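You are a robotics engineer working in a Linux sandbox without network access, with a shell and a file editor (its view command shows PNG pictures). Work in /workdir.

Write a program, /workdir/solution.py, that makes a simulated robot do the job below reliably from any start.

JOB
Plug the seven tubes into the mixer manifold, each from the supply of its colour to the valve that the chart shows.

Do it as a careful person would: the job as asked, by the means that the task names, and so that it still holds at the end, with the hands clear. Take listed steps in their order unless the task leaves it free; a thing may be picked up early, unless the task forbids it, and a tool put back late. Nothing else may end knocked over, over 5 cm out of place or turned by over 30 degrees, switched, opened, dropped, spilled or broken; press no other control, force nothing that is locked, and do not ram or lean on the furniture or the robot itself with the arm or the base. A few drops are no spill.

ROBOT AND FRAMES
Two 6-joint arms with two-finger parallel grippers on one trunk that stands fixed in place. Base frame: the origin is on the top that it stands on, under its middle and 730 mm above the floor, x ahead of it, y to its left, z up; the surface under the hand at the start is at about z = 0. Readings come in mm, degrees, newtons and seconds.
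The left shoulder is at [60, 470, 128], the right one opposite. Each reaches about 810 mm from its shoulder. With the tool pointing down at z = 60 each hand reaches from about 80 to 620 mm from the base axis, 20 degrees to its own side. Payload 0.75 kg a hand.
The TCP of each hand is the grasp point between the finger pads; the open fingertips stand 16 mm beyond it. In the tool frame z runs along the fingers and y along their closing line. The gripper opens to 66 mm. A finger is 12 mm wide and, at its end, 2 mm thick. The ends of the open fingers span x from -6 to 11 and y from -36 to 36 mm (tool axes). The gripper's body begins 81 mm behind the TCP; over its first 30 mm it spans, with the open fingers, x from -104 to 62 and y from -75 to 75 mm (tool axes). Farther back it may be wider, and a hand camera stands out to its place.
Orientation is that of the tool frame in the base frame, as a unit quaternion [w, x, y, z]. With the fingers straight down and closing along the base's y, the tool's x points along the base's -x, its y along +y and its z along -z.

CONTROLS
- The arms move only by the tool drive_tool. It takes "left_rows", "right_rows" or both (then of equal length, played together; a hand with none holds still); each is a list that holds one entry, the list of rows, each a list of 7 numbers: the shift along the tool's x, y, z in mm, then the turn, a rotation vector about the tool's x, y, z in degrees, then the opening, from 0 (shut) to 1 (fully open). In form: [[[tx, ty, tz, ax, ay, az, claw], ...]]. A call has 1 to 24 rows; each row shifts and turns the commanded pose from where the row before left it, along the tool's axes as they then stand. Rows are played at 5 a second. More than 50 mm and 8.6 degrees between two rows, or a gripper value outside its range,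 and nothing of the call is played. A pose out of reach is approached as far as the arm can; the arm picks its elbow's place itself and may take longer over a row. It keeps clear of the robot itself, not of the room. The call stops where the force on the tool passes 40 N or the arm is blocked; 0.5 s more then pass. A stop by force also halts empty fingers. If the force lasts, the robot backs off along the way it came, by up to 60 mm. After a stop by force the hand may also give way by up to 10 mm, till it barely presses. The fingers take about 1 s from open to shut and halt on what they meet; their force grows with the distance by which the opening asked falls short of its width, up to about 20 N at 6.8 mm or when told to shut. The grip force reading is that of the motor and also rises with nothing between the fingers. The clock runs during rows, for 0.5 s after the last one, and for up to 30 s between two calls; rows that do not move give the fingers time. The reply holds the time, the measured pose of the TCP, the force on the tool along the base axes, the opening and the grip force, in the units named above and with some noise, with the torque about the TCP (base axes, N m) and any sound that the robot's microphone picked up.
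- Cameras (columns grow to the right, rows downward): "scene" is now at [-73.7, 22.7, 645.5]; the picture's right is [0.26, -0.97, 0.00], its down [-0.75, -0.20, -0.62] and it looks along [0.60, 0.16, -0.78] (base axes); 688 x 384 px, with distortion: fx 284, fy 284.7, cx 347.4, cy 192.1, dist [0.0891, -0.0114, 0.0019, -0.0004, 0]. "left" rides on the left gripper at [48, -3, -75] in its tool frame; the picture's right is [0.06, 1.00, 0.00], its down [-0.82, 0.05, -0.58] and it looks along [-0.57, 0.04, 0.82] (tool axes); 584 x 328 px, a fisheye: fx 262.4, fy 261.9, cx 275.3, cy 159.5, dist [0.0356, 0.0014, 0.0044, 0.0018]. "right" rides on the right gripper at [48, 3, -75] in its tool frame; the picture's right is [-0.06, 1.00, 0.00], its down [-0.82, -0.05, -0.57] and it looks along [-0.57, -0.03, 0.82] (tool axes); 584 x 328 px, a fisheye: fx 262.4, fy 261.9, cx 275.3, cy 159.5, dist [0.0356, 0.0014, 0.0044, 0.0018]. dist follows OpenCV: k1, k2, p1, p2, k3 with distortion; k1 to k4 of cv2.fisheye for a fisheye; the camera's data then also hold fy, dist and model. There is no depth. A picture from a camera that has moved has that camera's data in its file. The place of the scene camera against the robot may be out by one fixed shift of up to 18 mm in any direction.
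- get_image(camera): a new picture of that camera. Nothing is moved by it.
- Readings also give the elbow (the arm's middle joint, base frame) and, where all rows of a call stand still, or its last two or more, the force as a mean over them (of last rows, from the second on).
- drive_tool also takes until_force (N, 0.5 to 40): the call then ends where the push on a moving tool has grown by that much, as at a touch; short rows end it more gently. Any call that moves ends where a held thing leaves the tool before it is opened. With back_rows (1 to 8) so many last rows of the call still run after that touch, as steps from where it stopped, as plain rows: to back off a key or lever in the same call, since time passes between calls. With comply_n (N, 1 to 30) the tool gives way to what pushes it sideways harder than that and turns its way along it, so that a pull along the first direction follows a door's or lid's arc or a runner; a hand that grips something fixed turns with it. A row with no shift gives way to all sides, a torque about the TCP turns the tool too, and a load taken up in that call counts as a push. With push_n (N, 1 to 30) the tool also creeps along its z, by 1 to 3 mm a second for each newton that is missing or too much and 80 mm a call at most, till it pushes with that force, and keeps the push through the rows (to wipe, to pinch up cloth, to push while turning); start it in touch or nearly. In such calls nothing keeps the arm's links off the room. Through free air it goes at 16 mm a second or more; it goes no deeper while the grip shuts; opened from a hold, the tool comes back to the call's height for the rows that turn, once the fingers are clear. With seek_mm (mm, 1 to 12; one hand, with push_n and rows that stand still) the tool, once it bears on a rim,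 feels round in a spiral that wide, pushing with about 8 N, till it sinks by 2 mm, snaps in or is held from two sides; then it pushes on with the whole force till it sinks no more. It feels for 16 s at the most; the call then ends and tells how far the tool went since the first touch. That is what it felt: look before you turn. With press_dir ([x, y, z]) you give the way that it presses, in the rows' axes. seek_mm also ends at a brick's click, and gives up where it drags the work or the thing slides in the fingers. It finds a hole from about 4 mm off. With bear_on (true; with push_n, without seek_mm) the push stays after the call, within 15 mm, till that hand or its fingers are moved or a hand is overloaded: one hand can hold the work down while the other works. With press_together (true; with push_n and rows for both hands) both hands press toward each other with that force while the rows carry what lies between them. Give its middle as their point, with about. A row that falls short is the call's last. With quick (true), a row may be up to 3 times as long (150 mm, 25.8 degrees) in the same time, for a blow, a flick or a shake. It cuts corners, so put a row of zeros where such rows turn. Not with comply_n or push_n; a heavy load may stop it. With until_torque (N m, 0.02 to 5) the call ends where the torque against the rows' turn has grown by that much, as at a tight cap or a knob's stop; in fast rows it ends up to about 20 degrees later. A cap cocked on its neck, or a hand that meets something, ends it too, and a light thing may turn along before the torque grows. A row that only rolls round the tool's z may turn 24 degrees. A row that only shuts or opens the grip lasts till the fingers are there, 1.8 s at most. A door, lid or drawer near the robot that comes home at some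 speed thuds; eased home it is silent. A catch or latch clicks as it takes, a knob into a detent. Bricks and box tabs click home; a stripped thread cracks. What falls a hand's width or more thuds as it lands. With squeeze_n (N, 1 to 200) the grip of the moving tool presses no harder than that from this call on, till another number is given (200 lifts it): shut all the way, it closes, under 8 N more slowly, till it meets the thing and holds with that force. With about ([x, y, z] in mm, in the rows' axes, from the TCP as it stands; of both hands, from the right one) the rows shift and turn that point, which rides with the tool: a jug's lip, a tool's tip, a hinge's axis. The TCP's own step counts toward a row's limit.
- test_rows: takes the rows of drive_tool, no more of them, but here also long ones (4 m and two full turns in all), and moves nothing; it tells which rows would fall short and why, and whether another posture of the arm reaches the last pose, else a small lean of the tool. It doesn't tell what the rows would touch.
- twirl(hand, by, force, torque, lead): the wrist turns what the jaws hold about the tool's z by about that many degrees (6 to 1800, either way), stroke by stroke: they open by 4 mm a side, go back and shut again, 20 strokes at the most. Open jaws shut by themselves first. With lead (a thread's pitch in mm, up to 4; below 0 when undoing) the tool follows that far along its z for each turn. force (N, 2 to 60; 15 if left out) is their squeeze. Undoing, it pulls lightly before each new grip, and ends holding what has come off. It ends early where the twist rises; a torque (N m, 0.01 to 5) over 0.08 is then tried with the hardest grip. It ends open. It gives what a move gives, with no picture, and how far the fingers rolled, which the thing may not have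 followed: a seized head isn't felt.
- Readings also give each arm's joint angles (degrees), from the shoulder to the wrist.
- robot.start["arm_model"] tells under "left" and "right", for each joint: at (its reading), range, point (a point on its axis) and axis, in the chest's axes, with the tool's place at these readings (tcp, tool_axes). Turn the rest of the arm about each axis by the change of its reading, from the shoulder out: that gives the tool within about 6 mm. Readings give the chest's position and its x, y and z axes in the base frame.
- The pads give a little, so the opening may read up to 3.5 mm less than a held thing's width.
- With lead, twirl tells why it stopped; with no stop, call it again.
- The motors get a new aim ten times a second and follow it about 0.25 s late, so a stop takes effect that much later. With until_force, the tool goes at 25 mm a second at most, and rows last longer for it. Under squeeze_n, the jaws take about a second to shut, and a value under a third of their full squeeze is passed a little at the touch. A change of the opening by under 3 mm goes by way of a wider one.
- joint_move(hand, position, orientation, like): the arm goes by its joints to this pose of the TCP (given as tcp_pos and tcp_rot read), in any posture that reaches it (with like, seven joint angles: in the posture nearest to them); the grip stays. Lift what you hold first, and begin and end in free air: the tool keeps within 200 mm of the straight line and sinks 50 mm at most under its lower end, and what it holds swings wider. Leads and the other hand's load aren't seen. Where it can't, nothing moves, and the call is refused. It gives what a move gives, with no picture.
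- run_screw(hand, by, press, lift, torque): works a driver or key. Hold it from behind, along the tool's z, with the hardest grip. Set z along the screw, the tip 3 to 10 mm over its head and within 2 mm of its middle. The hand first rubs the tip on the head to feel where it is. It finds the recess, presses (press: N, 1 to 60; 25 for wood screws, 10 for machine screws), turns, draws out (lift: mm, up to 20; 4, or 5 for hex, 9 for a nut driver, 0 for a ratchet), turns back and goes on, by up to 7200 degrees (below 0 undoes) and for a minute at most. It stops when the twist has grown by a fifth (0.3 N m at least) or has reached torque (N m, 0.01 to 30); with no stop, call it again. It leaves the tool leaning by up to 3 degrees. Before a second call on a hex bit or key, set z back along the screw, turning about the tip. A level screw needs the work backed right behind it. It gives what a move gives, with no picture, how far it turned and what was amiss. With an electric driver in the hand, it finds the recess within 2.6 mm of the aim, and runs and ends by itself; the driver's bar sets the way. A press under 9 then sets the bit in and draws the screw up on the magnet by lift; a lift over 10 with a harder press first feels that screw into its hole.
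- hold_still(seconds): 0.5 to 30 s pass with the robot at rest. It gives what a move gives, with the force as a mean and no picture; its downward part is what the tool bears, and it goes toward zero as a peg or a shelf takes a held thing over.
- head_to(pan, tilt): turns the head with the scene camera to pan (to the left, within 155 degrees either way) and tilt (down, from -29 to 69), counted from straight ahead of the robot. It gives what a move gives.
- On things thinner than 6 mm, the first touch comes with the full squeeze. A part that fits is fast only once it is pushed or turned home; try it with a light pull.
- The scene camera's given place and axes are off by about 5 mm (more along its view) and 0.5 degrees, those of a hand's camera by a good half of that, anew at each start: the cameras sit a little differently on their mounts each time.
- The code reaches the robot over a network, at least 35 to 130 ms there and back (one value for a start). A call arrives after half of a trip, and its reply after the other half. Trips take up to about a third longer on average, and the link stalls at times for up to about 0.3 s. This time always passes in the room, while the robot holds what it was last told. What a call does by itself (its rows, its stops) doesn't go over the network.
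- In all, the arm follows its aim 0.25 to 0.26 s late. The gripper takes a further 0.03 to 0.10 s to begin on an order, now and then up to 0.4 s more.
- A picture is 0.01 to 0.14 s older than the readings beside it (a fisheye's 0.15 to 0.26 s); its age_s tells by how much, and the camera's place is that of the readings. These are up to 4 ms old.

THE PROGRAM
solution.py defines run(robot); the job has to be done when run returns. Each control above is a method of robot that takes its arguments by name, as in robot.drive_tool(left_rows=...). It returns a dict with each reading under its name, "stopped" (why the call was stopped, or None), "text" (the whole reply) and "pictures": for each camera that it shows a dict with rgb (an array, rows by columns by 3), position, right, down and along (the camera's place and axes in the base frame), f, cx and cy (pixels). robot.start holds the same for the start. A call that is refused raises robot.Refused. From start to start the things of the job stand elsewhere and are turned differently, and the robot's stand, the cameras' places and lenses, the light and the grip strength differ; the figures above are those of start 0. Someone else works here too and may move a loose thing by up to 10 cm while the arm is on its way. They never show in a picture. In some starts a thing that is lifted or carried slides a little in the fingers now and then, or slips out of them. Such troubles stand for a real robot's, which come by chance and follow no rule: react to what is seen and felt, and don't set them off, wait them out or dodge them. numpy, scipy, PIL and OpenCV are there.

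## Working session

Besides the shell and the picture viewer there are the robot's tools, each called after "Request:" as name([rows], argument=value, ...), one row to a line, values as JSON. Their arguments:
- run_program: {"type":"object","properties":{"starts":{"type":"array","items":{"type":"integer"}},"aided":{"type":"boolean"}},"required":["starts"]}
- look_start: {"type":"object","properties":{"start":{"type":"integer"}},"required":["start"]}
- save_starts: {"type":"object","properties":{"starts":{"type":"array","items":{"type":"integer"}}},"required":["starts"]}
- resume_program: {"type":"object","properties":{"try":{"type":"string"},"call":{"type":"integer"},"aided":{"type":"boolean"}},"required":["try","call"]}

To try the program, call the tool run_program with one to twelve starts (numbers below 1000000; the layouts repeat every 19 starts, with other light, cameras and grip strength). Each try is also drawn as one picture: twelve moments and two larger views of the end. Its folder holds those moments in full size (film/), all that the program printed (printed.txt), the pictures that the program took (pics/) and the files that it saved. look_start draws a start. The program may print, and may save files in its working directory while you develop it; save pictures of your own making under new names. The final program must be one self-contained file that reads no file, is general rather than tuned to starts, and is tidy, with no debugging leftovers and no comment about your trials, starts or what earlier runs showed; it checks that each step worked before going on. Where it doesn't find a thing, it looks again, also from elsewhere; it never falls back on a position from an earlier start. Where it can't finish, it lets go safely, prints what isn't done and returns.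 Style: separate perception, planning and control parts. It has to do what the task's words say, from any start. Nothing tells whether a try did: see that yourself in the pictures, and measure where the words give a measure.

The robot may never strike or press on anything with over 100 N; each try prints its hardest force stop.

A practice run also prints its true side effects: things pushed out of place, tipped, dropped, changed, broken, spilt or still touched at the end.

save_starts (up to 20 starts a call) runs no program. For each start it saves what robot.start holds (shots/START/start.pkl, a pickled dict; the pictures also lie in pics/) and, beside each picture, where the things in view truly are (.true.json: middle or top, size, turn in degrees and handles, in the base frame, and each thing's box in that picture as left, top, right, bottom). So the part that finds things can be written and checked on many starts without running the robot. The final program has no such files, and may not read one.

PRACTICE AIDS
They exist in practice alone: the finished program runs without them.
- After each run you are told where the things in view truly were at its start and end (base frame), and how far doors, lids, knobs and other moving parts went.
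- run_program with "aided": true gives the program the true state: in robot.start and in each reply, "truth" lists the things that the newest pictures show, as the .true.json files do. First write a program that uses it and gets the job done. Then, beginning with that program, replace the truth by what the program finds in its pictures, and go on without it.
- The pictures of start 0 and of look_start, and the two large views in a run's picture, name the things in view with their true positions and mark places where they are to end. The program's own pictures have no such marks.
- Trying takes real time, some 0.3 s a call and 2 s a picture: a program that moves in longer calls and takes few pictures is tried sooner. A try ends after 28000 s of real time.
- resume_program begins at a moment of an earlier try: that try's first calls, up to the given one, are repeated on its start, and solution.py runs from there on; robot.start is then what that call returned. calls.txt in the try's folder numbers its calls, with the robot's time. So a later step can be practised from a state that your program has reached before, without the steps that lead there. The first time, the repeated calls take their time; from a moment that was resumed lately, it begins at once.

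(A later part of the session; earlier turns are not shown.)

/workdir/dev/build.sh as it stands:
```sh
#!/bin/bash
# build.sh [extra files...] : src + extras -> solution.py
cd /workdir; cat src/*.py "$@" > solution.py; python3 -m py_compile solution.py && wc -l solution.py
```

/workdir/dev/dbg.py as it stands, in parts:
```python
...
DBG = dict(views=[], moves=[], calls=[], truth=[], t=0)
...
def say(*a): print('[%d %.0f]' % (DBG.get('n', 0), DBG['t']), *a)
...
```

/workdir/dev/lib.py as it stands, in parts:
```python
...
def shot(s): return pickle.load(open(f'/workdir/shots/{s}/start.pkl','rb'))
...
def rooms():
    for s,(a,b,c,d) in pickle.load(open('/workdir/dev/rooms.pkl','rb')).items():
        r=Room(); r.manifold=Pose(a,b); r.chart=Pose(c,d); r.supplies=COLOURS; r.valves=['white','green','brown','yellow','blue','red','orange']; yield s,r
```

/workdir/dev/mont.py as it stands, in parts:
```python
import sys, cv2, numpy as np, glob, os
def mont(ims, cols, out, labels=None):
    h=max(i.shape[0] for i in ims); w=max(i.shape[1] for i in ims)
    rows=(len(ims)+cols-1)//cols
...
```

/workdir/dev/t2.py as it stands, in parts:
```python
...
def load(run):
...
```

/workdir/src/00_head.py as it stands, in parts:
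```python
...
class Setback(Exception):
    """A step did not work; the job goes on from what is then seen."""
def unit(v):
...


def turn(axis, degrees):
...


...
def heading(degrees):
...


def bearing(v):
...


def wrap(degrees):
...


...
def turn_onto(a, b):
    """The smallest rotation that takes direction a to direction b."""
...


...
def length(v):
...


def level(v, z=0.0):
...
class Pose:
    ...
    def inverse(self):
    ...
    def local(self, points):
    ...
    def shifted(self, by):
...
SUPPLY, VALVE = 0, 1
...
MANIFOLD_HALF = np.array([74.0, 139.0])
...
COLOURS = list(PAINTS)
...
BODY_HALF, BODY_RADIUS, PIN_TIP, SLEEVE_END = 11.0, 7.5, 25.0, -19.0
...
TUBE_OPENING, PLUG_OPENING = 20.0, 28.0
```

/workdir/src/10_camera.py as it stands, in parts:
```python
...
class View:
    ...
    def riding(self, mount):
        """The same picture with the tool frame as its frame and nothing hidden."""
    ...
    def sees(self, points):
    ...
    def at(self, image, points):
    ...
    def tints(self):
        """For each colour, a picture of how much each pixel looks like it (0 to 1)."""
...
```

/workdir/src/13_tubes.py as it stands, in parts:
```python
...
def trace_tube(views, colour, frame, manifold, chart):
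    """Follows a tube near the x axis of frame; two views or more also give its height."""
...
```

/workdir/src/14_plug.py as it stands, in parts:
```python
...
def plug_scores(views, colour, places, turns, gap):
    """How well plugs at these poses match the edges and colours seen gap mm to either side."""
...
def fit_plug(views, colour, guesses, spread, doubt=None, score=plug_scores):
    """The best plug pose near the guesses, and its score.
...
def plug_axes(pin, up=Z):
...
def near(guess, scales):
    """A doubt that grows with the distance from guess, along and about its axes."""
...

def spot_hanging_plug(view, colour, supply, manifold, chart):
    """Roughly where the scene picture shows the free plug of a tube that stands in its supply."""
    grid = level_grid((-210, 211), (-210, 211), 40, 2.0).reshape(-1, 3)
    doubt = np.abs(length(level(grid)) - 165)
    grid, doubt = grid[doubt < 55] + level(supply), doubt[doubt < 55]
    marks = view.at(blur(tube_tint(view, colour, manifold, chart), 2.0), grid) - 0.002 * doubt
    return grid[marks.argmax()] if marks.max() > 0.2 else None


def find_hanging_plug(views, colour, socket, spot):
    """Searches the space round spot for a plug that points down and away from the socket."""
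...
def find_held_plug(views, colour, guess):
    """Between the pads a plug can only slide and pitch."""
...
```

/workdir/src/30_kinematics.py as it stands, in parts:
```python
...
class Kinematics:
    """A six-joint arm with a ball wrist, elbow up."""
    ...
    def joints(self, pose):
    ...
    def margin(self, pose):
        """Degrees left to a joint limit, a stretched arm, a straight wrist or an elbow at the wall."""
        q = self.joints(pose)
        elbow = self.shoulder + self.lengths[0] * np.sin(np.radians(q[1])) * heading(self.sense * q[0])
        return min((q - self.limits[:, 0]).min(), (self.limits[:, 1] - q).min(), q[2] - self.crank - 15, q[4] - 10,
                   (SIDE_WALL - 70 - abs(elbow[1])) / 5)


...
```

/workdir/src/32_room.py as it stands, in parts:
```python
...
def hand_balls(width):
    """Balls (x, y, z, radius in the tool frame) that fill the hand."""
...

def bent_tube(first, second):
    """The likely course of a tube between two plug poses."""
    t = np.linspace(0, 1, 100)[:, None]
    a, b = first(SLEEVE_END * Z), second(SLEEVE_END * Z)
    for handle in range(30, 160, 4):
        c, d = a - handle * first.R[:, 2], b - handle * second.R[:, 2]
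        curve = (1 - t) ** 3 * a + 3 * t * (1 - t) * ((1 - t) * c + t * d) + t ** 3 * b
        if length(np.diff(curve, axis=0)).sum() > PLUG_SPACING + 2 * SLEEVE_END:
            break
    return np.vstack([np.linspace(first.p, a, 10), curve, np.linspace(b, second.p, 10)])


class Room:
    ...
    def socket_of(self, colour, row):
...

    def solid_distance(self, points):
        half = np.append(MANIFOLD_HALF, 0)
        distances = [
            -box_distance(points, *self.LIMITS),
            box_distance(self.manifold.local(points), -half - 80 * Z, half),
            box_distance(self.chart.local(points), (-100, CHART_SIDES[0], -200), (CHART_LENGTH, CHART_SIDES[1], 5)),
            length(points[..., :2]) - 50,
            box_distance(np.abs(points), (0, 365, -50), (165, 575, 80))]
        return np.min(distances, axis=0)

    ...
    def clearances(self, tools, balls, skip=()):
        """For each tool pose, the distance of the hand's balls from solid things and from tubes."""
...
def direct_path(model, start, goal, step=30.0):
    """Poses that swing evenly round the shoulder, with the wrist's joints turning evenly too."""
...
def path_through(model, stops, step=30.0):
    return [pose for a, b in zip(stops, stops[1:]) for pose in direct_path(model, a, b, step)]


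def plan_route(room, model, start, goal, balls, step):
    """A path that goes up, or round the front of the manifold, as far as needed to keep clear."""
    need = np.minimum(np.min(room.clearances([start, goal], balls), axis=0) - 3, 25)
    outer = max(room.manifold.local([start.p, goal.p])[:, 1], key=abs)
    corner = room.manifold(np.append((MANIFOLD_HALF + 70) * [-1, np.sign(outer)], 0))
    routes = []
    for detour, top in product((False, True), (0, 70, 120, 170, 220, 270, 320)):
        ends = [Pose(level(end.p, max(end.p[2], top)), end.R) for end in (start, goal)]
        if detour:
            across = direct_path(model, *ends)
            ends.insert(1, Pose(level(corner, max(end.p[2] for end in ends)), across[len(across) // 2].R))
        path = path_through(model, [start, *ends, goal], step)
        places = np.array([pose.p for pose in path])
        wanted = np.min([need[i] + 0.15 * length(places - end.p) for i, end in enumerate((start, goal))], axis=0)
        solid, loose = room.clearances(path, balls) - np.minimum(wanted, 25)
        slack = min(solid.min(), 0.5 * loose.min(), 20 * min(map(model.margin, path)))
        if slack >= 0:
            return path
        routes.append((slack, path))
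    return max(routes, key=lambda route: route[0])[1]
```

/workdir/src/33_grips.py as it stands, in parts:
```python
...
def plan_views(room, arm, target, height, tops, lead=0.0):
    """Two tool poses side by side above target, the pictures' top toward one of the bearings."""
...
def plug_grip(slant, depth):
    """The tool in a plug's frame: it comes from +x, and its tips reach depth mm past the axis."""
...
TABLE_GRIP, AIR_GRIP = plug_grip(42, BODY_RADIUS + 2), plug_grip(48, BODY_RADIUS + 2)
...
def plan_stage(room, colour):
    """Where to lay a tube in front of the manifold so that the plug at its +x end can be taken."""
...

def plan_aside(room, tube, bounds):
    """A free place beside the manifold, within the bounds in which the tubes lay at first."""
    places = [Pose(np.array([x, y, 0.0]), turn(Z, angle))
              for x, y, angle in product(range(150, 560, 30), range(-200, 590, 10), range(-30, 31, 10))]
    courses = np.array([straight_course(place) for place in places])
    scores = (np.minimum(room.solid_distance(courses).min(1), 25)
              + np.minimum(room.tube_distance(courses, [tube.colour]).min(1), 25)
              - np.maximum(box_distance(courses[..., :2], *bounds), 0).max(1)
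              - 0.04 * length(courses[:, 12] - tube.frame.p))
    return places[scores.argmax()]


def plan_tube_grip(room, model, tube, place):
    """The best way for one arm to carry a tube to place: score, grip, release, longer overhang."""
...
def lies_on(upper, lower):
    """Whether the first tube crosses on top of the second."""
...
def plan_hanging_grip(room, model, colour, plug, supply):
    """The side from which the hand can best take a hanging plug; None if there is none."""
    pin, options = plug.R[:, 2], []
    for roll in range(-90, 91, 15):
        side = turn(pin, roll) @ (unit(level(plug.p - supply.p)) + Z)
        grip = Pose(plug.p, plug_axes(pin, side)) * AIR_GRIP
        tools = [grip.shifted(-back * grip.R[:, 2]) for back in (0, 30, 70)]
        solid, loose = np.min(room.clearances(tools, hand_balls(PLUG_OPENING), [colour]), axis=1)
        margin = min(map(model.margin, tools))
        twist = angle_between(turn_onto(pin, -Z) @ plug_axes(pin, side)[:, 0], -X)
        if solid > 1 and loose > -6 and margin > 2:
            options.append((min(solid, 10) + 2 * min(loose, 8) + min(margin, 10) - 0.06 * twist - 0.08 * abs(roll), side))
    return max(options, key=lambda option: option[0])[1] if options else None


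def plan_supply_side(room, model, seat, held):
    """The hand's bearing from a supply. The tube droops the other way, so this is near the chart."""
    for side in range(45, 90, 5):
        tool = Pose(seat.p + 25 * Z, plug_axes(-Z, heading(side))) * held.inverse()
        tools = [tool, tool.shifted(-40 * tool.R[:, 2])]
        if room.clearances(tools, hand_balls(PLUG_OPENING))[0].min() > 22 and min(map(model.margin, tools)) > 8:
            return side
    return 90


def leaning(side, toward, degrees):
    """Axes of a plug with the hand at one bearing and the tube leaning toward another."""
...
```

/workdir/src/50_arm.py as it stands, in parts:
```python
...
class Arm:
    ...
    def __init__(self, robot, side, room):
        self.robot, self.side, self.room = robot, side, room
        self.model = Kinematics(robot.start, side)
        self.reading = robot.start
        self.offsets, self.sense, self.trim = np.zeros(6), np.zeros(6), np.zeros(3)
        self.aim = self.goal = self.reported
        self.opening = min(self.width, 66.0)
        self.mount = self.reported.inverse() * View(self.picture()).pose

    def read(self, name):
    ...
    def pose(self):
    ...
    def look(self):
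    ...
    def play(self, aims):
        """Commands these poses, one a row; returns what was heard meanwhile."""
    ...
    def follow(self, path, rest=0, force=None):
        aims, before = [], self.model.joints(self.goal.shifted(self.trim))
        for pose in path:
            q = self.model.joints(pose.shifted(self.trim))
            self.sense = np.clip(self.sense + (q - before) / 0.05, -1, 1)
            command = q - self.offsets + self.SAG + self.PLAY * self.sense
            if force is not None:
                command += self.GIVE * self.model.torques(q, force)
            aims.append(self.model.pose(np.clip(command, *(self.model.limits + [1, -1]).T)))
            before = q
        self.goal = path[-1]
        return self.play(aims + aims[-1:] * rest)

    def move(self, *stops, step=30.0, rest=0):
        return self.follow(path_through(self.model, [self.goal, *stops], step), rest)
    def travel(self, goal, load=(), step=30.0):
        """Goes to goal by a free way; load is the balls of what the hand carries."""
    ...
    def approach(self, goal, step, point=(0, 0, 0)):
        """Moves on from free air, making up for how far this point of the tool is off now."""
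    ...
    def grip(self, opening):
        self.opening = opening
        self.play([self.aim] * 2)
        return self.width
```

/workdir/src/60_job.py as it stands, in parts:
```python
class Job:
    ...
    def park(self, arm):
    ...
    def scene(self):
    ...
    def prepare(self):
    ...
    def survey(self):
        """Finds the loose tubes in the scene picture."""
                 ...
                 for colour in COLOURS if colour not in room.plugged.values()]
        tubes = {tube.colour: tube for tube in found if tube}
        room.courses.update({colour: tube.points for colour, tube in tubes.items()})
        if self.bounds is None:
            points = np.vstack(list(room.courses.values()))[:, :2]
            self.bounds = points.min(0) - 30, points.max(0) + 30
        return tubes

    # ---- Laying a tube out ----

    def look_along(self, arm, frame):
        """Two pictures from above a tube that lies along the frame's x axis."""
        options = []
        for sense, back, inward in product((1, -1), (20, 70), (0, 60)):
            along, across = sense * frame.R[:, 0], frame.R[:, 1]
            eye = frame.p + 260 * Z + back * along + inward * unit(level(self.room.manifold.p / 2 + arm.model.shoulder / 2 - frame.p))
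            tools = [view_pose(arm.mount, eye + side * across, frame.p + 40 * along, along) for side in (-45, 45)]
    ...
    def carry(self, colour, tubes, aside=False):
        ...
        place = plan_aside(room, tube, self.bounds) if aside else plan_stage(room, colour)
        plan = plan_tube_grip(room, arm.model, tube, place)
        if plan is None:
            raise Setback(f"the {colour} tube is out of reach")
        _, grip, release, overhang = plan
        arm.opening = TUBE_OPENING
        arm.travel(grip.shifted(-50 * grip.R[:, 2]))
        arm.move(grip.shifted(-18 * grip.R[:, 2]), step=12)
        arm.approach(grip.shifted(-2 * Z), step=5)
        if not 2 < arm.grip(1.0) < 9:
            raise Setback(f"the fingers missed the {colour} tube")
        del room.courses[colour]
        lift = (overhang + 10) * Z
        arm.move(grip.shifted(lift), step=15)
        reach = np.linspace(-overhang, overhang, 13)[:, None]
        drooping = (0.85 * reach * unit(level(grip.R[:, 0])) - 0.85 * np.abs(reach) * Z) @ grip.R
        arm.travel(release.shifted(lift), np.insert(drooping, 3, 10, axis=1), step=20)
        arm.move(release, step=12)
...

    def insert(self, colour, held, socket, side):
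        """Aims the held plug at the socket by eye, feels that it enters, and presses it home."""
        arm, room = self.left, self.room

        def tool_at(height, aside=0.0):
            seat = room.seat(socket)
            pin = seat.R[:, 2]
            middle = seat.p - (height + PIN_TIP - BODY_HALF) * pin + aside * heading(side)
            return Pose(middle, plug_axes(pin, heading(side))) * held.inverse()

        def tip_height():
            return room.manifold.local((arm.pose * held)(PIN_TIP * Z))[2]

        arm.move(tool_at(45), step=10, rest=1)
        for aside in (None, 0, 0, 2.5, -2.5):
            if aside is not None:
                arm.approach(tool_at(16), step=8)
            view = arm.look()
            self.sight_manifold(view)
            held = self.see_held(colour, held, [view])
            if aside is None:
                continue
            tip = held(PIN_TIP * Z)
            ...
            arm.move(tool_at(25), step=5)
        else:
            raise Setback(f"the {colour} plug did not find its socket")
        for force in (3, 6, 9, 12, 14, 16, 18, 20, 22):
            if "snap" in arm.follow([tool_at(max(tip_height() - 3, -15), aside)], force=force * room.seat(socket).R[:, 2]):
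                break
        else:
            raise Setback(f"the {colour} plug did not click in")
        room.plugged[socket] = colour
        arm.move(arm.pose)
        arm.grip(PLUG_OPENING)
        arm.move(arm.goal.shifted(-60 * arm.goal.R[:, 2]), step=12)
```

```bash
cd /workdir && python3 - <<'E'
s=open('src/30_kinematics.py').read().replace("SIDE_WALL - 70","SIDE_WALL - 60"); open('src/30_kinematics.py','w').write(s)
s=open('src/33_grips.py').read()
s=s[:s.index("def plan_supply_side")]+'''def leaning(side, toward=0.0, degrees=0.0):
    """Axes of a plug with the hand at one bearing and the tube leaning toward another."""
    return turn(heading(toward + 90), degrees) @ plug_axes(-Z, heading(side))


def plan_side(room, model, colour, seat, held, sides):
    """The hand's bearing from a socket: the first of sides that leaves room enough."""
    def score(side):
        tool = Pose(seat.p, leaning(side)) * held.inverse()
        tools = [tool, tool.shifted(40 * Z), tool.shifted(-40 * tool.R[:, 2])]
        balls = hand_balls(PLUG_OPENING)
        solid = room.clearances(tools, balls[balls[:, 3] > 15])[0].min()
        loose = room.clearances(tools, balls, [colour])[1].min()
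        return 2 * min(solid, 10) + 0.5 * min(loose, 0) + 3 * min(*map(model.margin, tools), 8)

    return max(sides, key=lambda side: score(side) - 0.1 * abs(side - sides[0]))


def first_in_reach(model, held, plans):
    """The tool's path for the first list of plug poses that the arm can follow."""
    best, chosen = 0.0, None
    for stops in plans:
        path = path_through(model, [stop * held.inverse() for stop in stops], step=14)
        margin = min(*map(model.margin, path[2:]), 4)
        if margin > best:
            best, chosen = margin, path
        if best == 4:
            break
    if chosen is None:
        raise Setback("the arm cannot bring the plug to its socket")
    return chosen


def plan_raise(model, held, start, seat, side):
    """From the table to above a supply, so that the tube comes to bend toward the robot."""
    return first_in_reach(model, held, (
        [start, Pose(start.p + [15, -40, 110], turn(Z, yaw) @ start.R),
         Pose(np.array([max(start.p[0] + 60, 260), y, 200]), leaning(62, toward, 55)),
         Pose(np.array([seat.p[0] - 40, min(seat.p[1], y + 100), 230]), leaning(side + 10, 175, 35)),
         Pose(level(seat.p, 160), leaning(side, 170, 20)), Pose(seat.p + 55 * Z, leaning(side, 170, 8))]
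        for yaw, toward, y in product((-10, -25, 0), (205, 220, 235), (120, 60))))


def plan_arch(model, held, start, supply, seat, side):
    """Bends a tube from its supply over the other tubes to above its valve."""
    out, toward = bearing(start.p - supply.p), bearing(seat.p - supply.p)

    def stop(way, distance, height, lean, twist):
        return Pose(level(supply.p, height) + distance * heading(way),
                    leaning(side + twist + 0.3 * wrap(way - side), way + 180, lean))

    return first_in_reach(model, held, (
        [start, stop(out + swing, 160, max(120, start.p[2] + 25), 55, twist), stop(out + swing, 125, 175, lean, twist),
         stop(toward, 125, 175, lean - 10, twist), stop(toward, length(seat.p - supply.p) + 15, 135, 20, twist / 2),
         Pose(seat.p + 55 * Z, leaning(side))]
        for swing, lean, twist in product((0, 20, 40), (70, 55), (0, 25, -25))))
'''
open('src/33_grips.py','w').write(s)
E
cat > dev/t14.py <<'E'
exec(open('/workdir/dev/lib.py').read())
K=Kinematics(shot(0),'left'); np.set_printoptions(precision=0)
held=plug_grip(42,7.5).inverse(); h2=AIR_GRIP.inverse()
def T(f,*a):
    try: p=f(*a); return '%d/%d/%d'%(min(map(K.margin,p)),room.clearances(p,hand_balls(15))[0].min(),len(p))
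    except Setback: return 'NO'
for s,room in rooms():
    if s not in (0,5,9,10,4): continue
    place=plan_stage(room,'red'); print(s,place.p,bearing(place.R[:,0]).round())
    for colour in COLOURS[::-1]:
        seat=room.seat(room.socket_of(colour,SUPPLY)); side=plan_side(room,K,colour,seat,held,range(45,95,5))
        v=room.seat(room.socket_of(colour,VALVE)); s2=plan_side(room,K,colour,v,h2,(180,160,170,190,200,210,220))
        print(' ',colour,side,s2,*[T(plan_raise,K,held,place*Pose(119*X+7.5*Z,plug_axes(heading(a))),seat,side) for a in (-15,15)],end=' |')
        for az in (150,180,230):
            plug=Pose(level(seat.p,47)+161*heading(az),plug_axes(heading(az)-Z)); sd=plan_hanging_grip(room,K,colour,plug,seat)
            print('',None if sd is None else T(plan_arch,K,h2,Pose(plug.p,plug_axes(plug.R[:,2],sd)),seat,v,s2),end='')
        print(); room.courses[colour]=bent_tube(seat,v)
E
python3 dev/t14.py | tr -s ' '
```

```text
0 [190. 133. 0.] 75.0
 red 45 180 11/29/39 11/29/40 | 12/26/26 13/49/26 13/59/34
 blue 45 180 11/29/38 11/29/39 | 7/26/24 18/49/26 19/49/34
 orange 45 180 11/29/38 11/29/39 | 12/26/33 23/49/28 26/21/23
 green 45 180 11/29/39 11/29/40 | 8/28/26 8/49/30 8/18/37
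 yellow 45 180 11/29/40 11/29/41 | 15/28/31 17/49/27 18/18/26
 white 45 180 11/29/42 11/29/43 | 5/31/25 5/49/27 5/18/35
 brown 45 180 11/29/43 11/29/44 | 10/58/78 11/47/29 12/18/24
4 [190. 128. 0.] 85.0
 red 45 180 9/29/39 5/29/41 | 6/21/25 19/45/25 19/59/32
 blue 45 180 9/29/39 5/29/41 | 11/21/25 21/45/25 21/37/32
 orange 45 180 9/29/39 5/29/41 | 15/21/35 22/45/31 22/21/24
 green 45 180 9/29/39 5/29/41 | 7/19/24 7/45/28 7/22/35
 yellow 45 180 9/29/40 5/29/42 | 10/19/32 12/45/28 13/22/25
 white 45 190 9/29/41 5/29/43 | 5/38/66 5/45/25 5/22/32
 brown 45 180 9/29/42 5/29/44 | 4/51/79 5/44/31 6/22/24
5 [140. 155. 0.] 85.0
 red 45 180 9/29/37 2/16/37 | 11/34/24 19/14/27 19/34/34
 blue 45 180 9/29/37 2/16/37 | 15/36/24 15/32/27 15/26/34
 orange 45 170 5/29/37 2/16/37 | 13/19/32 15/19/29 14/19/25
 green 45 190 4/29/43 2/16/43 | 4/34/26 4/47/30 4/17/36
 yellow 45 180 4/29/44 2/16/44 | 4/34/30 7/46/26 6/17/27
 white 45 200 5/29/46 2/16/46 | 2/28/24 2/45/27 2/17/34
 brown 45 180 4/29/42 2/16/42 | 4/7/34 8/45/29 None
9 [180. 135. 0.] 75.0
 red 45 180 10/29/34 10/16/35 | 11/43/25 18/40/29 18/59/36
 blue 45 180 10/29/34 10/16/35 | 13/43/25 13/42/29 13/59/36
 orange 45 180 10/29/35 10/16/36 | 16/44/31 20/42/27 18/41/26
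 green 45 190 10/29/37 10/16/38 | 5/42/27 5/41/32 5/20/37
 yellow 45 180 10/29/39 10/16/40 | 9/43/29 9/42/25 9/19/28
 white 45 190 10/29/40 10/16/41 | 3/41/25 3/40/29 None
 brown 45 180 10/29/42 10/16/43 | 5/40/75 5/40/27 None
10 [190. 127. 0.] 75.0
 red 60 180 11/29/38 11/29/39 | 4/25/24 16/48/26 16/59/33
 blue 60 180 11/29/38 11/29/39 | 9/25/24 20/48/26 21/46/33
 orange 60 180 11/29/38 11/29/39 | 14/25/33 24/48/29 24/20/23
 green 60 180 11/29/39 11/29/40 | 5/26/26 5/48/30 5/18/37
 yellow 60 180 11/29/40 11/29/41 | 14/26/32 15/48/27 16/18/25
 white 55 190 11/29/41 11/29/42 | 4/30/68 4/47/27 4/18/34
 brown 55 180 11/29/43 11/29/44 | 8/59/78 9/47/30 10/18/24
```

```bash
cd /workdir && python3 - <<'E'
s=open('src/33_grips.py').read()
s=s.replace('''        if solid > 1 and loose > -6 and margin > 2:''','''        if solid > 1 and loose > -6 and margin > 2 and model.joints(grip)[5] < 60:''')
s=s.replace('''        path = path_through(model, [stop * held.inverse() for stop in stops], step=14)
''','''        tools = [stop * held.inverse() for stop in stops]
        if np.abs(np.diff([model.joints(tool) for tool in tools], axis=0)).max() > 170:
            continue
        path = path_through(model, tools, step=14)
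''')
open('src/33_grips.py','w').write(s)

s=open('src/32_room.py').read()
s=s.replace('''        slack = min(solid.min(), 0.5 * loose.min(), 20 * min(map(model.margin, path)))
        if slack >= 0:
            return path
        routes.append((slack, path))
''','''        if min(map(model.margin, path)) < min(model.margin(start) - 1, 0) or solid.min() < -20:
            continue
        slack = min(solid.min(), 0.5 * loose.min())
        if slack >= 0:
            return path
        routes.append((slack, path))
    if not routes:
        raise Setback("the arm has no free way")
''')
s=s.replace('''    return [pose for a, b in zip(stops, stops[1:]) for pose in direct_path(model, a, b, step)]''','''    legs = [(a, b) for a, b in zip(stops, stops[1:]) if not (np.allclose(a.p, b.p) and np.allclose(a.R, b.R))]
    return [pose for a, b in legs for pose in direct_path(model, a, b, step)] or stops[-1:]''')
open('src/32_room.py','w').write(s)

s=open('src/60_job.py').read()
ins=s[s.index("    def insert("):]
ins=ins[:ins.index("        room.plugged[socket] = colour")]+'''        room.plugged[socket] = colour
        arm.move(arm.pose)
'''
ins=ins.replace("arm.move(tool_at(45), step=10, rest=1)\n","arm.move(arm.goal)\n")
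s=s[:s.index("    # ---- Laying a tube out ----")]+'''    def look_at(self, arm, target, height, tops, lead=0.0):
        views, arm.opening = [], 66.0
        for tool in plan_views(self.room, arm, target, height, tops, lead):
            arm.travel(tool)
            views.append(arm.look())
        return views

    def look_along(self, arm, frame):
        self.park(self.right if arm is self.left else self.left)
        return self.look_at(arm, frame.p, 260, bearing(frame.R[:, 0]) + np.array([0, 180]), lead=40)

    # ---- Laying a tube out ----

    def lay_out(self, colour):
        """Brings the tube to the table in front of the manifold; returns its frame there."""
        room = self.room
        for _ in range(5):
            tubes = self.survey()
            if colour not in tubes:
                raise Setback(f"the {colour} tube was not found")
            in_the_way = [name for name, tube in tubes.items() if name != colour and room.covers_manifold(tube)]
            if not in_the_way and lies_at(tubes[colour], plan_stage(room, colour)):
                return tubes[colour].frame
            place = self.carry((in_the_way + [colour])[0], tubes, aside=bool(in_the_way))
            if place:
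                return place
        raise Setback(f"the {colour} tube could not be freed")

    def carry(self, colour, tubes, aside):
        """Lays the tube out or aside; if another one lies on it, that one is put aside instead."""
        room, tube = self.room, tubes[colour]
        arm = min(self.left, self.right, key=lambda a: length(a.model.shoulder - tube.frame.p))
        views = self.look_along(arm, tube.frame)
        close = [other for other in tubes.values() if length(other.points[:, None] - tube.points).min() < 70]
        traced = {other.colour: trace_tube(views, other.colour, other.frame, room.manifold, room.chart) for other in close}
        tube = traced[colour]
        if tube is None:
            raise Setback(f"the {colour} tube is not where it was")
        room.courses.update({name: other.points for name, other in traced.items() if other})
        on_top = [name for name, other in traced.items() if other and name != colour and lies_on(other, tube)]
        if on_top:
            return self.carry(on_top[0], {name: tubes[name] for name in tubes if name != colour}, aside=True)
        place = plan_aside(room, tube, self.bounds) if aside else plan_stage(room, colour)
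        plan = plan_tube_grip(room, arm.model, tube, place)
        if plan is None:
            raise Setback(f"the {colour} tube is out of reach")
        _, grip, release, overhang = plan
        arm.opening = TUBE_OPENING
        arm.travel(grip.shifted(-50 * grip.R[:, 2]))
        if not still_there(arm.look(), tube, grip(17 * Z)):
            raise Setback(f"the {colour} tube has moved")
        with self.gripping(arm, TUBE_OPENING + 10):
            arm.approach(grip.shifted(-18 * grip.R[:, 2]), step=12)
            arm.approach(grip.shifted(-2 * Z), step=5)
            if not 2 < arm.grip(1.0) < 9:
                raise Setback(f"the fingers missed the {colour} tube")
            del room.courses[colour]
            lift = (overhang + 10) * Z
            arm.move(grip.shifted(lift), step=15)
            arm.travel(release.shifted(lift), drooping_balls(grip, overhang), step=20)
            arm.move(release, step=12)
            room.courses[colour] = (release * grip.inverse())(tube.points)
        return None if aside else place

    @contextlib.contextmanager
    def gripping(self, arm, opening):
        """Ends with the hand open and drawn back; after a setback it first puts back what it holds."""
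        arm.trail = [arm.goal]
        try:
            yield
        except Setback:
            if arm.opening < 2 < arm.width:
                with contextlib.suppress(Setback):
                    arm.move(*arm.trail[::-1])
            raise
        finally:
            arm.grip(opening)
            arm.move(arm.goal.shifted(-50 * arm.goal.R[:, 2]), step=12)

    # ---- Plugging ----

    def plug_supply(self, colour):
        arm, room = self.left, self.room
        place = self.lay_out(colour)
        views = self.look_along(arm, place)
        tube = trace_tube(views, colour, place, room.manifold, room.chart)
        if tube is None:
            raise Setback(f"the {colour} tube is not where it was laid")
        room.courses[colour] = tube.points
        plug = self.hover(colour, views, find_lying_plug(views, tube), Z, TABLE_GRIP)
        socket = room.socket_of(colour, SUPPLY)
        with self.gripping(arm, PLUG_OPENING):
            held = self.take_plug(colour, plug, TABLE_GRIP)
            seat = room.seat(socket)
            side = plan_side(room, arm.model, colour, seat, held, range(45, 95, 5))
            arm.follow(plan_raise(arm.model, held, arm.goal * held, seat, side))
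            self.insert(colour, held, socket, side)
        room.courses[colour] = bent_tube(seat, Pose(level(seat.p, 45) - 165 * X, plug_axes(-X - Z)))

    def plug_valve(self, colour):
        arm, room = self.left, self.room
        supply, socket = room.seat(room.socket_of(colour, SUPPLY)), room.socket_of(colour, VALVE)
        spot = spot_hanging_plug(self.scene(), colour, supply.p, room.manifold, room.chart)
        if spot is None:
            raise Setback(f"the free {colour} plug was not spotted")
        room.courses[colour] = bent_tube(supply, Pose(spot, plug_axes(unit(level(spot - supply.p)) - Z)))
        views = self.look_at(arm, spot, 190, bearing(supply.p - spot) + np.array([-40, 0, 40]))
        plug, score = find_hanging_plug(views, colour, supply.p, spot)
        if plug is None:
            raise Setback(f"the free {colour} plug was not found")
        room.courses[colour] = bent_tube(supply, plug)
        side = plan_hanging_grip(room, arm.model, colour, plug, supply)
        if side is None:
            raise Setback(f"the free {colour} plug is out of reach")
        plug = self.hover(colour, views, plug, side, AIR_GRIP)
        with self.gripping(arm, PLUG_OPENING):
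            held = self.take_plug(colour, plug, AIR_GRIP)
            seat = room.seat(socket)
            side = plan_side(room, arm.model, colour, seat, held, (180, 170, 190, 200, 210, 220))
            arm.follow(plan_arch(arm.model, held, arm.goal * held, supply, seat, side))
            self.insert(colour, held, socket, side)
        room.courses[colour] = bent_tube(supply, seat)

    def hover(self, colour, views, plug, side, grip):
        """Goes near a plug and returns its pose as seen from there, with x toward the hand."""
        arm = self.left
        tool = Pose(plug.p, plug_axes(plug.R[:, 2], side)) * grip
        arm.opening = PLUG_OPENING + 10
        arm.travel(tool.shifted(-70 * tool.R[:, 2]))
        arm.move(tool.shifted(-40 * tool.R[:, 2]), rest=1)
        view = arm.look()
        plug, _ = fit_plug(views + [view], colour, [plug], (1.5, 1.5, 1.5, 4, 4, 12))
        if plug_scores([view], colour, plug.p[None], plug.R[None], gap=1.0)[0] < 0.35:
            raise Setback(f"the {colour} plug has moved")
        return Pose(plug.p, plug_axes(plug.R[:, 2], side))

    def take_plug(self, colour, plug, grip):
        """Returns the plug's pose in the tool frame."""
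        arm, tool = self.left, plug * grip
        arm.opening = PLUG_OPENING
        arm.approach(tool.shifted(-10 * tool.R[:, 2]), step=8)
        arm.approach(tool, step=4)
        arm.trail = [tool]
        if not 11 < arm.grip(0.0) < 17:
            raise Setback(f"the fingers missed the {colour} plug")
        held = arm.pose.inverse() * plug
        return self.see_held(colour, Pose(held.p * [1, 0, 1], plug_axes(held.R[:, 2] * [1, 0, 1], -X)), [arm.look()])

    def see_held(self, colour, held, views):
        if self.left.width < 11:
            raise Setback(f"the {colour} plug slipped out of the fingers")
        return find_held_plug([view.riding(self.left.mount) for view in views], colour, held)[0]

'''+ins+'''
    # ---- The whole job ----

    def connect(self, colour):
        room = self.room
        for _ in range(8):
            try:
                if room.socket_of(colour, SUPPLY) not in room.plugged:
                    self.plug_supply(colour)
                if room.socket_of(colour, VALVE) not in room.plugged:
                    self.plug_valve(colour)
                return
            except Setback as setback:
                print(f"Trying again, as {setback}.")
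                self.stand_clear()
        raise Setback(f"the {colour} tube could not be connected")

    def stand_clear(self):
        for arm in sorted((self.left, self.right), key=lambda arm: abs(arm.goal.p[1] - 100)):
            with contextlib.suppress(Setback):
                self.park(arm)

    def run(self):
        self.prepare()
        for colour in self.room.supplies[::-1]:
            self.connect(colour)
        self.stand_clear()
'''
s=s.replace('''            arm.approach(grip.shifted(-2 * Z), step=5)
''','''            arm.approach(grip.shifted(-2 * Z), step=5)
''').replace("        arm.trail = [arm.goal]\n","").replace("        arm.trail = [tool]\n","")
open('src/60_job.py','w').write(s)

s=open('src/50_arm.py').read()
s=s.replace('''        self.goal = path[-1]
        return self.play(aims + aims[-1:] * rest)''','''        self.goal = path[-1]
        heard = self.play(aims + aims[-1:] * rest)
        self.trail += path
        return heard''')
s=s.replace('''        self.opening = opening
        self.play''','''        self.opening, self.trail = opening, [self.goal]
        self.play''').replace("        self.opening = min(self.width, 66.0)\n","        self.opening, self.trail = min(self.width, 66.0), []\n")
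open('src/50_arm.py','w').write(s)

s=open('src/32_room.py').read()
s=s.replace('''def bent_tube(''','''def drooping_balls(grip, overhang):
    """Balls in the tool frame along a tube that hangs from the fingers to both sides."""
    reach = np.linspace(-overhang, overhang, 13)[:, None]
    return np.insert(0.85 * (reach * unit(level(grip.R[:, 0])) - np.abs(reach) * Z) @ grip.R, 3, 10, axis=1)


def bent_tube(''')
s=s.replace('''    def solid_distance(''','''    def covers_manifold(self, tube):
        return np.sum((np.abs(self.manifold.local(tube.points)[:, :2]) < MANIFOLD_HALF).all(-1) * tube.seen) > 8

    def solid_distance(''')
open('src/32_room.py','w').write(s)
s=open('src/33_grips.py').read()
s=s.replace('''def plan_aside(''','''def lies_at(tube, place):
    frame = tube.frame
    return length(frame.p - place.p) < 35 and abs(frame.R[:, 0] @ place.R[:, 1]) < 0.2


def plan_aside(''')
open('src/33_grips.py','w').write(s)
s=open('src/13_tubes.py').read()
s+='''

def still_there(view, tube, spot):
    """Whether a close picture shows the tube near spot where it was traced."""
    points = tube.points[(length(tube.points - spot) < 35) & view.sees(tube.points)]
    return np.sum(view.at(cv2.dilate(view.tints[tube.colour], np.ones((11, 11))), points) > 0.25) > 0.5 * len(points)
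'''
open('src/13_tubes.py','w').write(s)
s=open('src/14_plug.py').read()
s=s.replace('''def spot_hanging_plug(''','''def find_lying_plug(views, tube):
    """The plug at the left end of a tube on the table."""
    end, inner = (0, 12) if tube.points[0, 1] > tube.points[-1, 1] else (-1, -13)
    guess = Pose(level(tube.points[end], BODY_RADIUS), plug_axes(level(tube.points[end] - tube.points[inner])))
    return fit_plug(views, tube.colour, [guess], (2, 2, 5, 6, 4, 8), near(guess, (1.5, 5, 12, 12, 4, 10)))[0]


def spot_hanging_plug(''')
open('src/14_plug.py','w').write(s)
E
cat > dev/x1.py <<'E'
VERBOSE=()
_init=Setback.__init__
def _si(s,*a):
    _init(s,*a); say('SETBACK',[f.name for f in traceback.extract_stack() if f.name not in('g','_si')][-4:],*a, DBG['job'].left.read('joint angles') if 'job' in DBG else '')
Setback.__init__=_si
@debugged
def run(robot):
    job=DBG['job']=Job(robot); job.run(); job.scene()
E
dev/build.sh dev/dbg.py dev/x1.py
```

```text
1583 solution.py
```

```bash
cd /workdir && python3 - <<'E'
s=open('src/50_arm.py').read()
s=s.replace('''        heard = self.play(aims + aims[-1:] * rest)
        self.trail += path
        return heard''','''        return self.play(aims + aims[-1:] * rest)''').replace("self.opening, self.trail = opening, [self.goal]","self.opening = opening").replace("self.opening, self.trail = min(self.width, 66.0), []","self.opening = min(self.width, 66.0)")
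open('src/50_arm.py','w').write(s)
s=open('src/60_job.py').read()
s=s.replace('''        try:
            yield
        except Setback:
            if arm.opening < 2 < arm.width:
                with contextlib.suppress(Setback):
                    arm.move(*arm.trail[::-1])''','''        way = []
        try:
            yield way
        except Setback:
            if way and arm.width > 2:
                with contextlib.suppress(Setback):
                    arm.move(*way[np.argmin([length(pose.p - arm.goal.p) for pose in way])::-1])''')
s=s.replace('''"""Ends with the hand open and drawn back; after a setback it first puts back what it holds."""''','''"""Ends with the hand open and drawn back; after a setback its load first goes back its way."""''')
s=s.replace("with self.gripping(arm, TUBE_OPENING + 10):","with self.gripping(arm, TUBE_OPENING + 10) as way:").replace("with self.gripping(arm, PLUG_OPENING):","with self.gripping(arm, PLUG_OPENING) as way:")
s=s.replace("            arm.move(grip.shifted(lift), step=15)\n","            way += [grip, grip.shifted(lift)]\n            arm.move(way[-1], step=15)\n")
s=s.replace("            arm.follow(plan_raise(arm.model, held, arm.goal * held, seat, side))\n","            way += [arm.goal, *plan_raise(arm.model, held, arm.goal * held, seat, side)]\n            arm.follow(way)\n")
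s=s.replace("            arm.follow(plan_arch(arm.model, held, arm.goal * held, supply, seat, side))\n","            way += [arm.goal, *plan_arch(arm.model, held, arm.goal * held, supply, seat, side)]\n            arm.follow(way)\n")
open('src/60_job.py','w').write(s)
E
dev/build.sh dev/dbg.py dev/x1.py; cat > dev/sum.sh <<'E'
#!/bin/bash
# one line per run, then its setbacks
n=$(ls /workdir/runs | tail -1 | cut -c1-3)
for d in /workdir/runs/${2:-$n}_start${1:-*}; do p=$d/printed.txt
echo "== $(basename $d) snaps $(grep -c snap $p) az $(grep -o 'az [0-9]* dist [0-9]* z [0-9]*' $p | awk '{printf "%s/%s ",$2,$6}') $(grep -o '^.* real [0-9]*' $p)"
grep -e SETBACK -e Error -e True -e 'heard: [^s]' $p | tr -s ' ' | tr -d "'" | cut -c1-220 | head -${N:-8}; done
E
chmod +x dev/sum.sh
```

```text
1585 solution.py
```

Request:
run_program(starts=[0,1,3,5], aided=true)

```text
start 0: the program ran to its end; ended at 64 s after 34 calls; force stops 0; side effects: none; picture: runs/016_start0/film.png
truly, at the start (base frame, mm): brown tube middle [448.0, 405.0, 5.0]; brown plug middle [327.0, 399.0, 7.0], turned 94.0 degrees; brown plug middle [570.0, 409.0, 7.0], turned 91.0 degrees; white tube middle [261.0, -110.0, 5.0]; white plug middle [140.0, -128.0, 7.0], turned 98.0 degrees; white plug middle [382.0, -93.0, 7.0], turned 98.0 degrees; yellow tube middle [481.0, 481.0, 5.0]; yellow plug middle [359.0, 475.0, 7.0], turned 93.0 degrees; yellow plug middle [603.0, 487.0, 7.0], turned 93.0 degrees; green tube middle [349.0, -2.0, 5.0]; green plug middle [227.0, 1.0, 7.0], turned 89.0 degrees; green plug middle [471.0, -5.0, 7.0], turned 89.0 degrees; orange tube middle [366.0, 370.0, 5.0]; orange plug middle [244.0, 368.0, 7.0], turned 91.0 degrees; orange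 plug middle [488.0, 373.0, 7.0], turned 91.0 degrees; blue tube middle [369.0, -52.0, 5.0]
truly, at the end (base frame, mm): brown tube middle [448.0, 405.0, 5.0]; brown plug middle [327.0, 399.0, 7.0], turned 94.0 degrees; brown plug middle [570.0, 409.0, 7.0], turned 91.0 degrees; white tube middle [261.0, -110.0, 5.0]; white plug middle [140.0, -128.0, 7.0], turned 98.0 degrees; white plug middle [382.0, -93.0, 7.0], turned 98.0 degrees; yellow tube middle [481.0, 481.0, 5.0]; yellow plug middle [359.0, 475.0, 7.0], turned 93.0 degrees; yellow plug middle [603.0, 487.0, 7.0], turned 93.0 degrees; green tube middle [349.0, -2.0, 5.0]; green plug middle [227.0, 1.0, 7.0], turned 89.0 degrees; green plug middle [471.0, -5.0, 7.0], turned 89.0 degrees; orange tube middle [366.0, 370.0, 5.0]; orange plug middle [244.0, 368.0, 7.0], turned 91.0 degrees; orange plug middle [488.0, 373.0, 7.0], turned 91.0 degrees; blue tube middle [369.0, -52.0, 5.0]

start 1: the program ran to its end; ended at 66 s after 34 calls; force stops 0; side effects: none; picture: runs/016_start1/film.png
truly, at the start (base frame, mm): brown tube middle [455.0, 437.0, 5.0]; brown plug middle [335.0, 417.0, 7.0], turned 98.0 degrees; brown plug middle [575.0, 462.0, 7.0], turned 102.0 degrees; white tube middle [505.0, -88.0, 5.0]; white plug middle [386.0, -116.0, 7.0], turned 101.0 degrees; white plug middle [621.0, -52.0, 7.0], turned 109.0 degrees; yellow tube middle [294.0, 508.0, 6.0]; yellow plug middle [214.0, 416.0, 7.0], turned 140.0 degrees; yellow plug middle [381.0, 593.0, 7.0], turned 133.0 degrees; green tube middle [324.0, -5.0, 5.0]; green plug middle [209.0, -44.0, 7.0], turned 111.0 degrees; green plug middle [442.0, 27.0, 7.0], turned 103.0 degrees; orange tube middle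 [304.0, 340.0, 5.0]; orange plug middle [189.0, 302.0, 7.0], turned 108.0 degrees; orange plug middle [420.0, 379.0, 7.0], turned 108.0 degrees; blue tube middle [409.0, -25.0, 5.0]
truly, at the end (base frame, mm): brown tube middle [455.0, 437.0, 5.0]; brown plug middle [335.0, 417.0, 7.0], turned 98.0 degrees; brown plug middle [575.0, 462.0, 7.0], turned 102.0 degrees; white tube middle [505.0, -88.0, 5.0]; white plug middle [386.0, -116.0, 7.0], turned 101.0 degrees; yellow tube middle [294.0, 508.0, 6.0]; yellow plug middle [214.0, 416.0, 7.0], turned 140.0 degrees; yellow plug middle [381.0, 593.0, 7.0], turned 133.0 degrees; green tube middle [324.0, -5.0, 5.0]; green plug middle [209.0, -44.0, 7.0], turned 111.0 degrees; green plug middle [442.0, 27.0, 7.0], turned 103.0 degrees; orange tube middle [304.0, 340.0, 5.0]; orange plug middle [189.0, 302.0, 7.0], turned 108.0 degrees; orange plug middle [420.0, 379.0, 7.0], turned 108.0 degrees; blue tube middle [409.0, -25.0, 5.0]; blue plug middle [288.0, -36.0, 7.0], turned 94.0 degrees

start 3: the program ran to its end; ended at 63 s after 32 calls; force stops 0; side effects: none; picture: runs/016_start3/film.png
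truly, at the start (base frame, mm): brown tube middle [302.0, 408.0, 5.0]; brown plug middle [181.0, 394.0, 7.0], turned 97.0 degrees; brown plug middle [424.0, 422.0, 7.0], turned 97.0 degrees; white tube middle [412.0, -128.0, 5.0]; white plug middle [297.0, -168.0, 7.0], turned 109.0 degrees; white plug middle [527.0, -87.0, 7.0], turned 109.0 degrees; yellow tube middle [307.0, 505.0, 5.0]; yellow plug middle [186.0, 494.0, 7.0], turned 95.0 degrees; yellow plug middle [428.0, 519.0, 7.0], turned 97.0 degrees; green tube middle [279.0, 23.0, 5.0]; green plug middle [160.0, 47.0, 7.0], turned 78.0 degrees; green plug middle [399.0, -2.0, 7.0], turned 78.0 degrees; orange tube middle [366.0, 357.0, 5.0]; orange plug middle [246.0, 335.0, 7.0], turned 100.0 degrees; orange plug middle [486.0, 379.0, 7.0], turned 100.0 degrees; blue tube middle [351.0, -54.0, 5.0]
truly, at the end (base frame, mm): brown tube middle [302.0, 408.0, 5.0]; brown plug middle [181.0, 394.0, 7.0], turned 97.0 degrees; brown plug middle [424.0, 422.0, 7.0], turned 97.0 degrees; white tube middle [412.0, -128.0, 5.0]; white plug middle [297.0, -168.0, 7.0], turned 109.0 degrees; white plug middle [527.0, -87.0, 7.0], turned 109.0 degrees; yellow tube middle [307.0, 505.0, 5.0]; yellow plug middle [186.0, 494.0, 7.0], turned 95.0 degrees; yellow plug middle [428.0, 519.0, 7.0], turned 97.0 degrees; green tube middle [279.0, 23.0, 5.0]; green plug middle [160.0, 47.0, 7.0], turned 78.0 degrees; green plug middle [399.0, -2.0, 7.0], turned 78.0 degrees; orange tube middle [366.0, 357.0, 5.0]; orange plug middle [246.0, 335.0, 7.0], turned 100.0 degrees; orange plug middle [486.0, 379.0, 7.0], turned 100.0 degrees; blue tube middle [351.0, -54.0, 5.0]

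start 5: the program ran to its end; ended at 35 s after 22 calls; force stops 0; side effects: none; picture: runs/016_start5/film.png
truly, at the start (base frame, mm): brown tube middle [194.0, 357.0, 6.0]; brown plug middle [82.0, 309.0, 7.0], turned 115.0 degrees; brown plug middle [310.0, 397.0, 7.0], turned 109.0 degrees; white tube middle [284.0, -105.0, 5.0]; white plug middle [162.0, -110.0, 7.0], turned 92.0 degrees; white plug middle [406.0, -101.0, 7.0], turned 92.0 degrees; yellow tube middle [322.0, 554.0, 5.0]; yellow plug middle [201.0, 569.0, 7.0], turned 83.0 degrees; yellow plug middle [443.0, 539.0, 7.0], turned 83.0 degrees; green tube middle [238.0, 20.0, 5.0]; green plug middle [116.0, 35.0, 7.0], turned 83.0 degrees; green plug middle [359.0, 6.0, 7.0], turned 83.0 degrees; orange tube middle [206.0, 354.0, 9.0]; orange plug middle [84.0, 346.0, 8.0], turned 95.0 degrees; orange plug middle [328.0, 357.0, 8.0], turned 90.0 degrees; blue tube middle [281.0, -41.0, 5.0]
truly, at the end (base frame, mm): brown tube middle [194.0, 357.0, 6.0]; brown plug middle [82.0, 309.0, 7.0], turned 115.0 degrees; brown plug middle [310.0, 397.0, 7.0], turned 109.0 degrees; white tube middle [284.0, -105.0, 5.0]; white plug middle [162.0, -110.0, 7.0], turned 92.0 degrees; white plug middle [406.0, -101.0, 7.0], turned 92.0 degrees; yellow tube middle [322.0, 554.0, 5.0]; yellow plug middle [201.0, 569.0, 7.0], turned 83.0 degrees; yellow plug middle [443.0, 539.0, 7.0], turned 83.0 degrees; green tube middle [238.0, 20.0, 5.0]; green plug middle [116.0, 35.0, 7.0], turned 83.0 degrees; green plug middle [359.0, 6.0, 7.0], turned 83.0 degrees; orange tube middle [206.0, 354.0, 9.0]; orange plug middle [84.0, 346.0, 8.0], turned 95.0 degrees; orange plug middle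 [328.0, 357.0, 8.0], turned 90.0 degrees; blue tube middle [281.0, -41.0, 5.0]
```

```bash
cd /workdir; dev/sum.sh
```

```text
== 016_start0 snaps 0 az  [34 64] real 54
[34 64] SETBACK [prepare, park, travel, plan_route] the arm has no free way [ -3.1 -23.6 0. 93.5 -0.1 110.5 -2.3]
== 016_start1 snaps 0 az  [34 66] real 54
[34 66] SETBACK [prepare, park, travel, plan_route] the arm has no free way [ -2.7 -23.4 0. 92.8 -2. 109. -7.5]
== 016_start3 snaps 0 az  [32 63] real 51
[32 63] SETBACK [prepare, park, travel, plan_route] the arm has no free way [ -3. -23.6 0. 93. -0.2 110.3 -7.4]
== 016_start5 snaps 0 az  [22 35] real 33
[22 35] SETBACK [prepare, park, travel, plan_route] the arm has no free way [ 76.8 -15.6 0. 145.5 -56.2 56.1 -69.8]
```

```bash
cd /workdir && python3 - <<'E'
s=open('src/30_kinematics.py').read().replace("abs(elbow[1])","elbow[1]"); open('src/30_kinematics.py','w').write(s)
s=open('src/32_room.py').read()
s=s[:s.index("def plan_route")]+'''def detours(room, model, start, goal):
    """Lists of stops between two poses, from the shortest way to the widest."""
    def upright(pose):
        out = level(pose.p - model.shoulder)
        return Pose(pose.p + max(320 - length(out), 0) * unit(out), turn_onto(pose.R[:, 2], -Z) @ pose.R)

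    outer = max(room.manifold.local([start.p, goal.p])[:, 1], key=abs)
    corner = room.manifold(np.append((MANIFOLD_HALF + 70) * [-1, np.sign(outer)], 0))
    lifted = [[Pose(level(end.p, max(end.p[2], top)), end.R) for end in (start, goal)] for top in range(20, 330, 50)]
    yield from lifted
    for a, b in lifted:
        across = direct_path(model, a, b)
        middle = across[len(across) // 2]
        yield from ([a, Pose(level(corner, max(a.p[2], b.p[2])), middle.R), b], [a, upright(middle), b], [a], [b],
                    [upright(a), b], [a, upright(b)], [upright(a), upright(b)])


def plan_route(room, model, start, goal, balls, step):
    """The first path that keeps the hand clear, or else the one that comes nearest to it."""
    need = np.minimum(np.min(room.clearances([start, goal], balls), axis=0) - 3, 25)
    least = min(model.margin(start) - 2, 0)
    routes = []
    for stops in detours(room, model, start, goal):
        if min(map(model.margin, stops)) < least:
            continue
        path = path_through(model, [start, *stops, goal], step)
        places = np.array([pose.p for pose in path])
        wanted = np.min([need[i] + 0.15 * length(places - end.p) for i, end in enumerate((start, goal))], axis=0)
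        solid, loose = room.clearances(path, balls) - np.minimum(wanted, 25)
        if solid.min() < -20 or min(map(model.margin, path)) < least:
            continue
        slack = min(solid.min(), 0.5 * loose.min())
        if slack >= 0:
            return path
        routes.append((slack, path))
    if not routes:
        raise Setback("the arm has no free way")
    return max(routes, key=lambda route: route[0] - 0.03 * len(route[1]))[1]
'''
open('src/32_room.py','w').write(s)
E
python3 - <<'E'
import json,glob
print(glob.glob('/workdir/shots/3/pics/*')); t=json.load(open(glob.glob('/workdir/shots/3/pics/*scene.true.json')[0])); t=t if isinstance(t,list) else t['things']; print(len(t),[x['name'] for x in t][:30]); print(t[1])
E
```

```text
['/workdir/shots/3/pics/000_scene.png', '/workdir/shots/3/pics/000_left.json', '/workdir/shots/3/pics/000_left.png', '/workdir/shots/3/pics/000_scene.json', '/workdir/shots/3/pics/000_scene.true.json', '/workdir/shots/3/pics/000_right.true.json', '/workdir/shots/3/pics/000_right.png', '/workdir/shots/3/pics/000_left.true.json', '/workdir/shots/3/pics/000_right.json']
16 ['brown tube', 'brown plug', 'brown plug', 'white tube', 'white plug', 'white plug', 'yellow tube', 'yellow plug', 'yellow plug', 'green tube', 'green plug', 'green plug', 'orange tube', 'orange plug', 'orange plug', 'blue tube']
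{'name': 'brown plug', 'centre': [181.0, 394.0, 7.0], 'size': [15.0, 15.0, 44.0], 'yaw': 97.0, 'tilt': 90, 'foot_top_z': [0.0, 15.0], 'box': [254, 233, 264, 248]}
```

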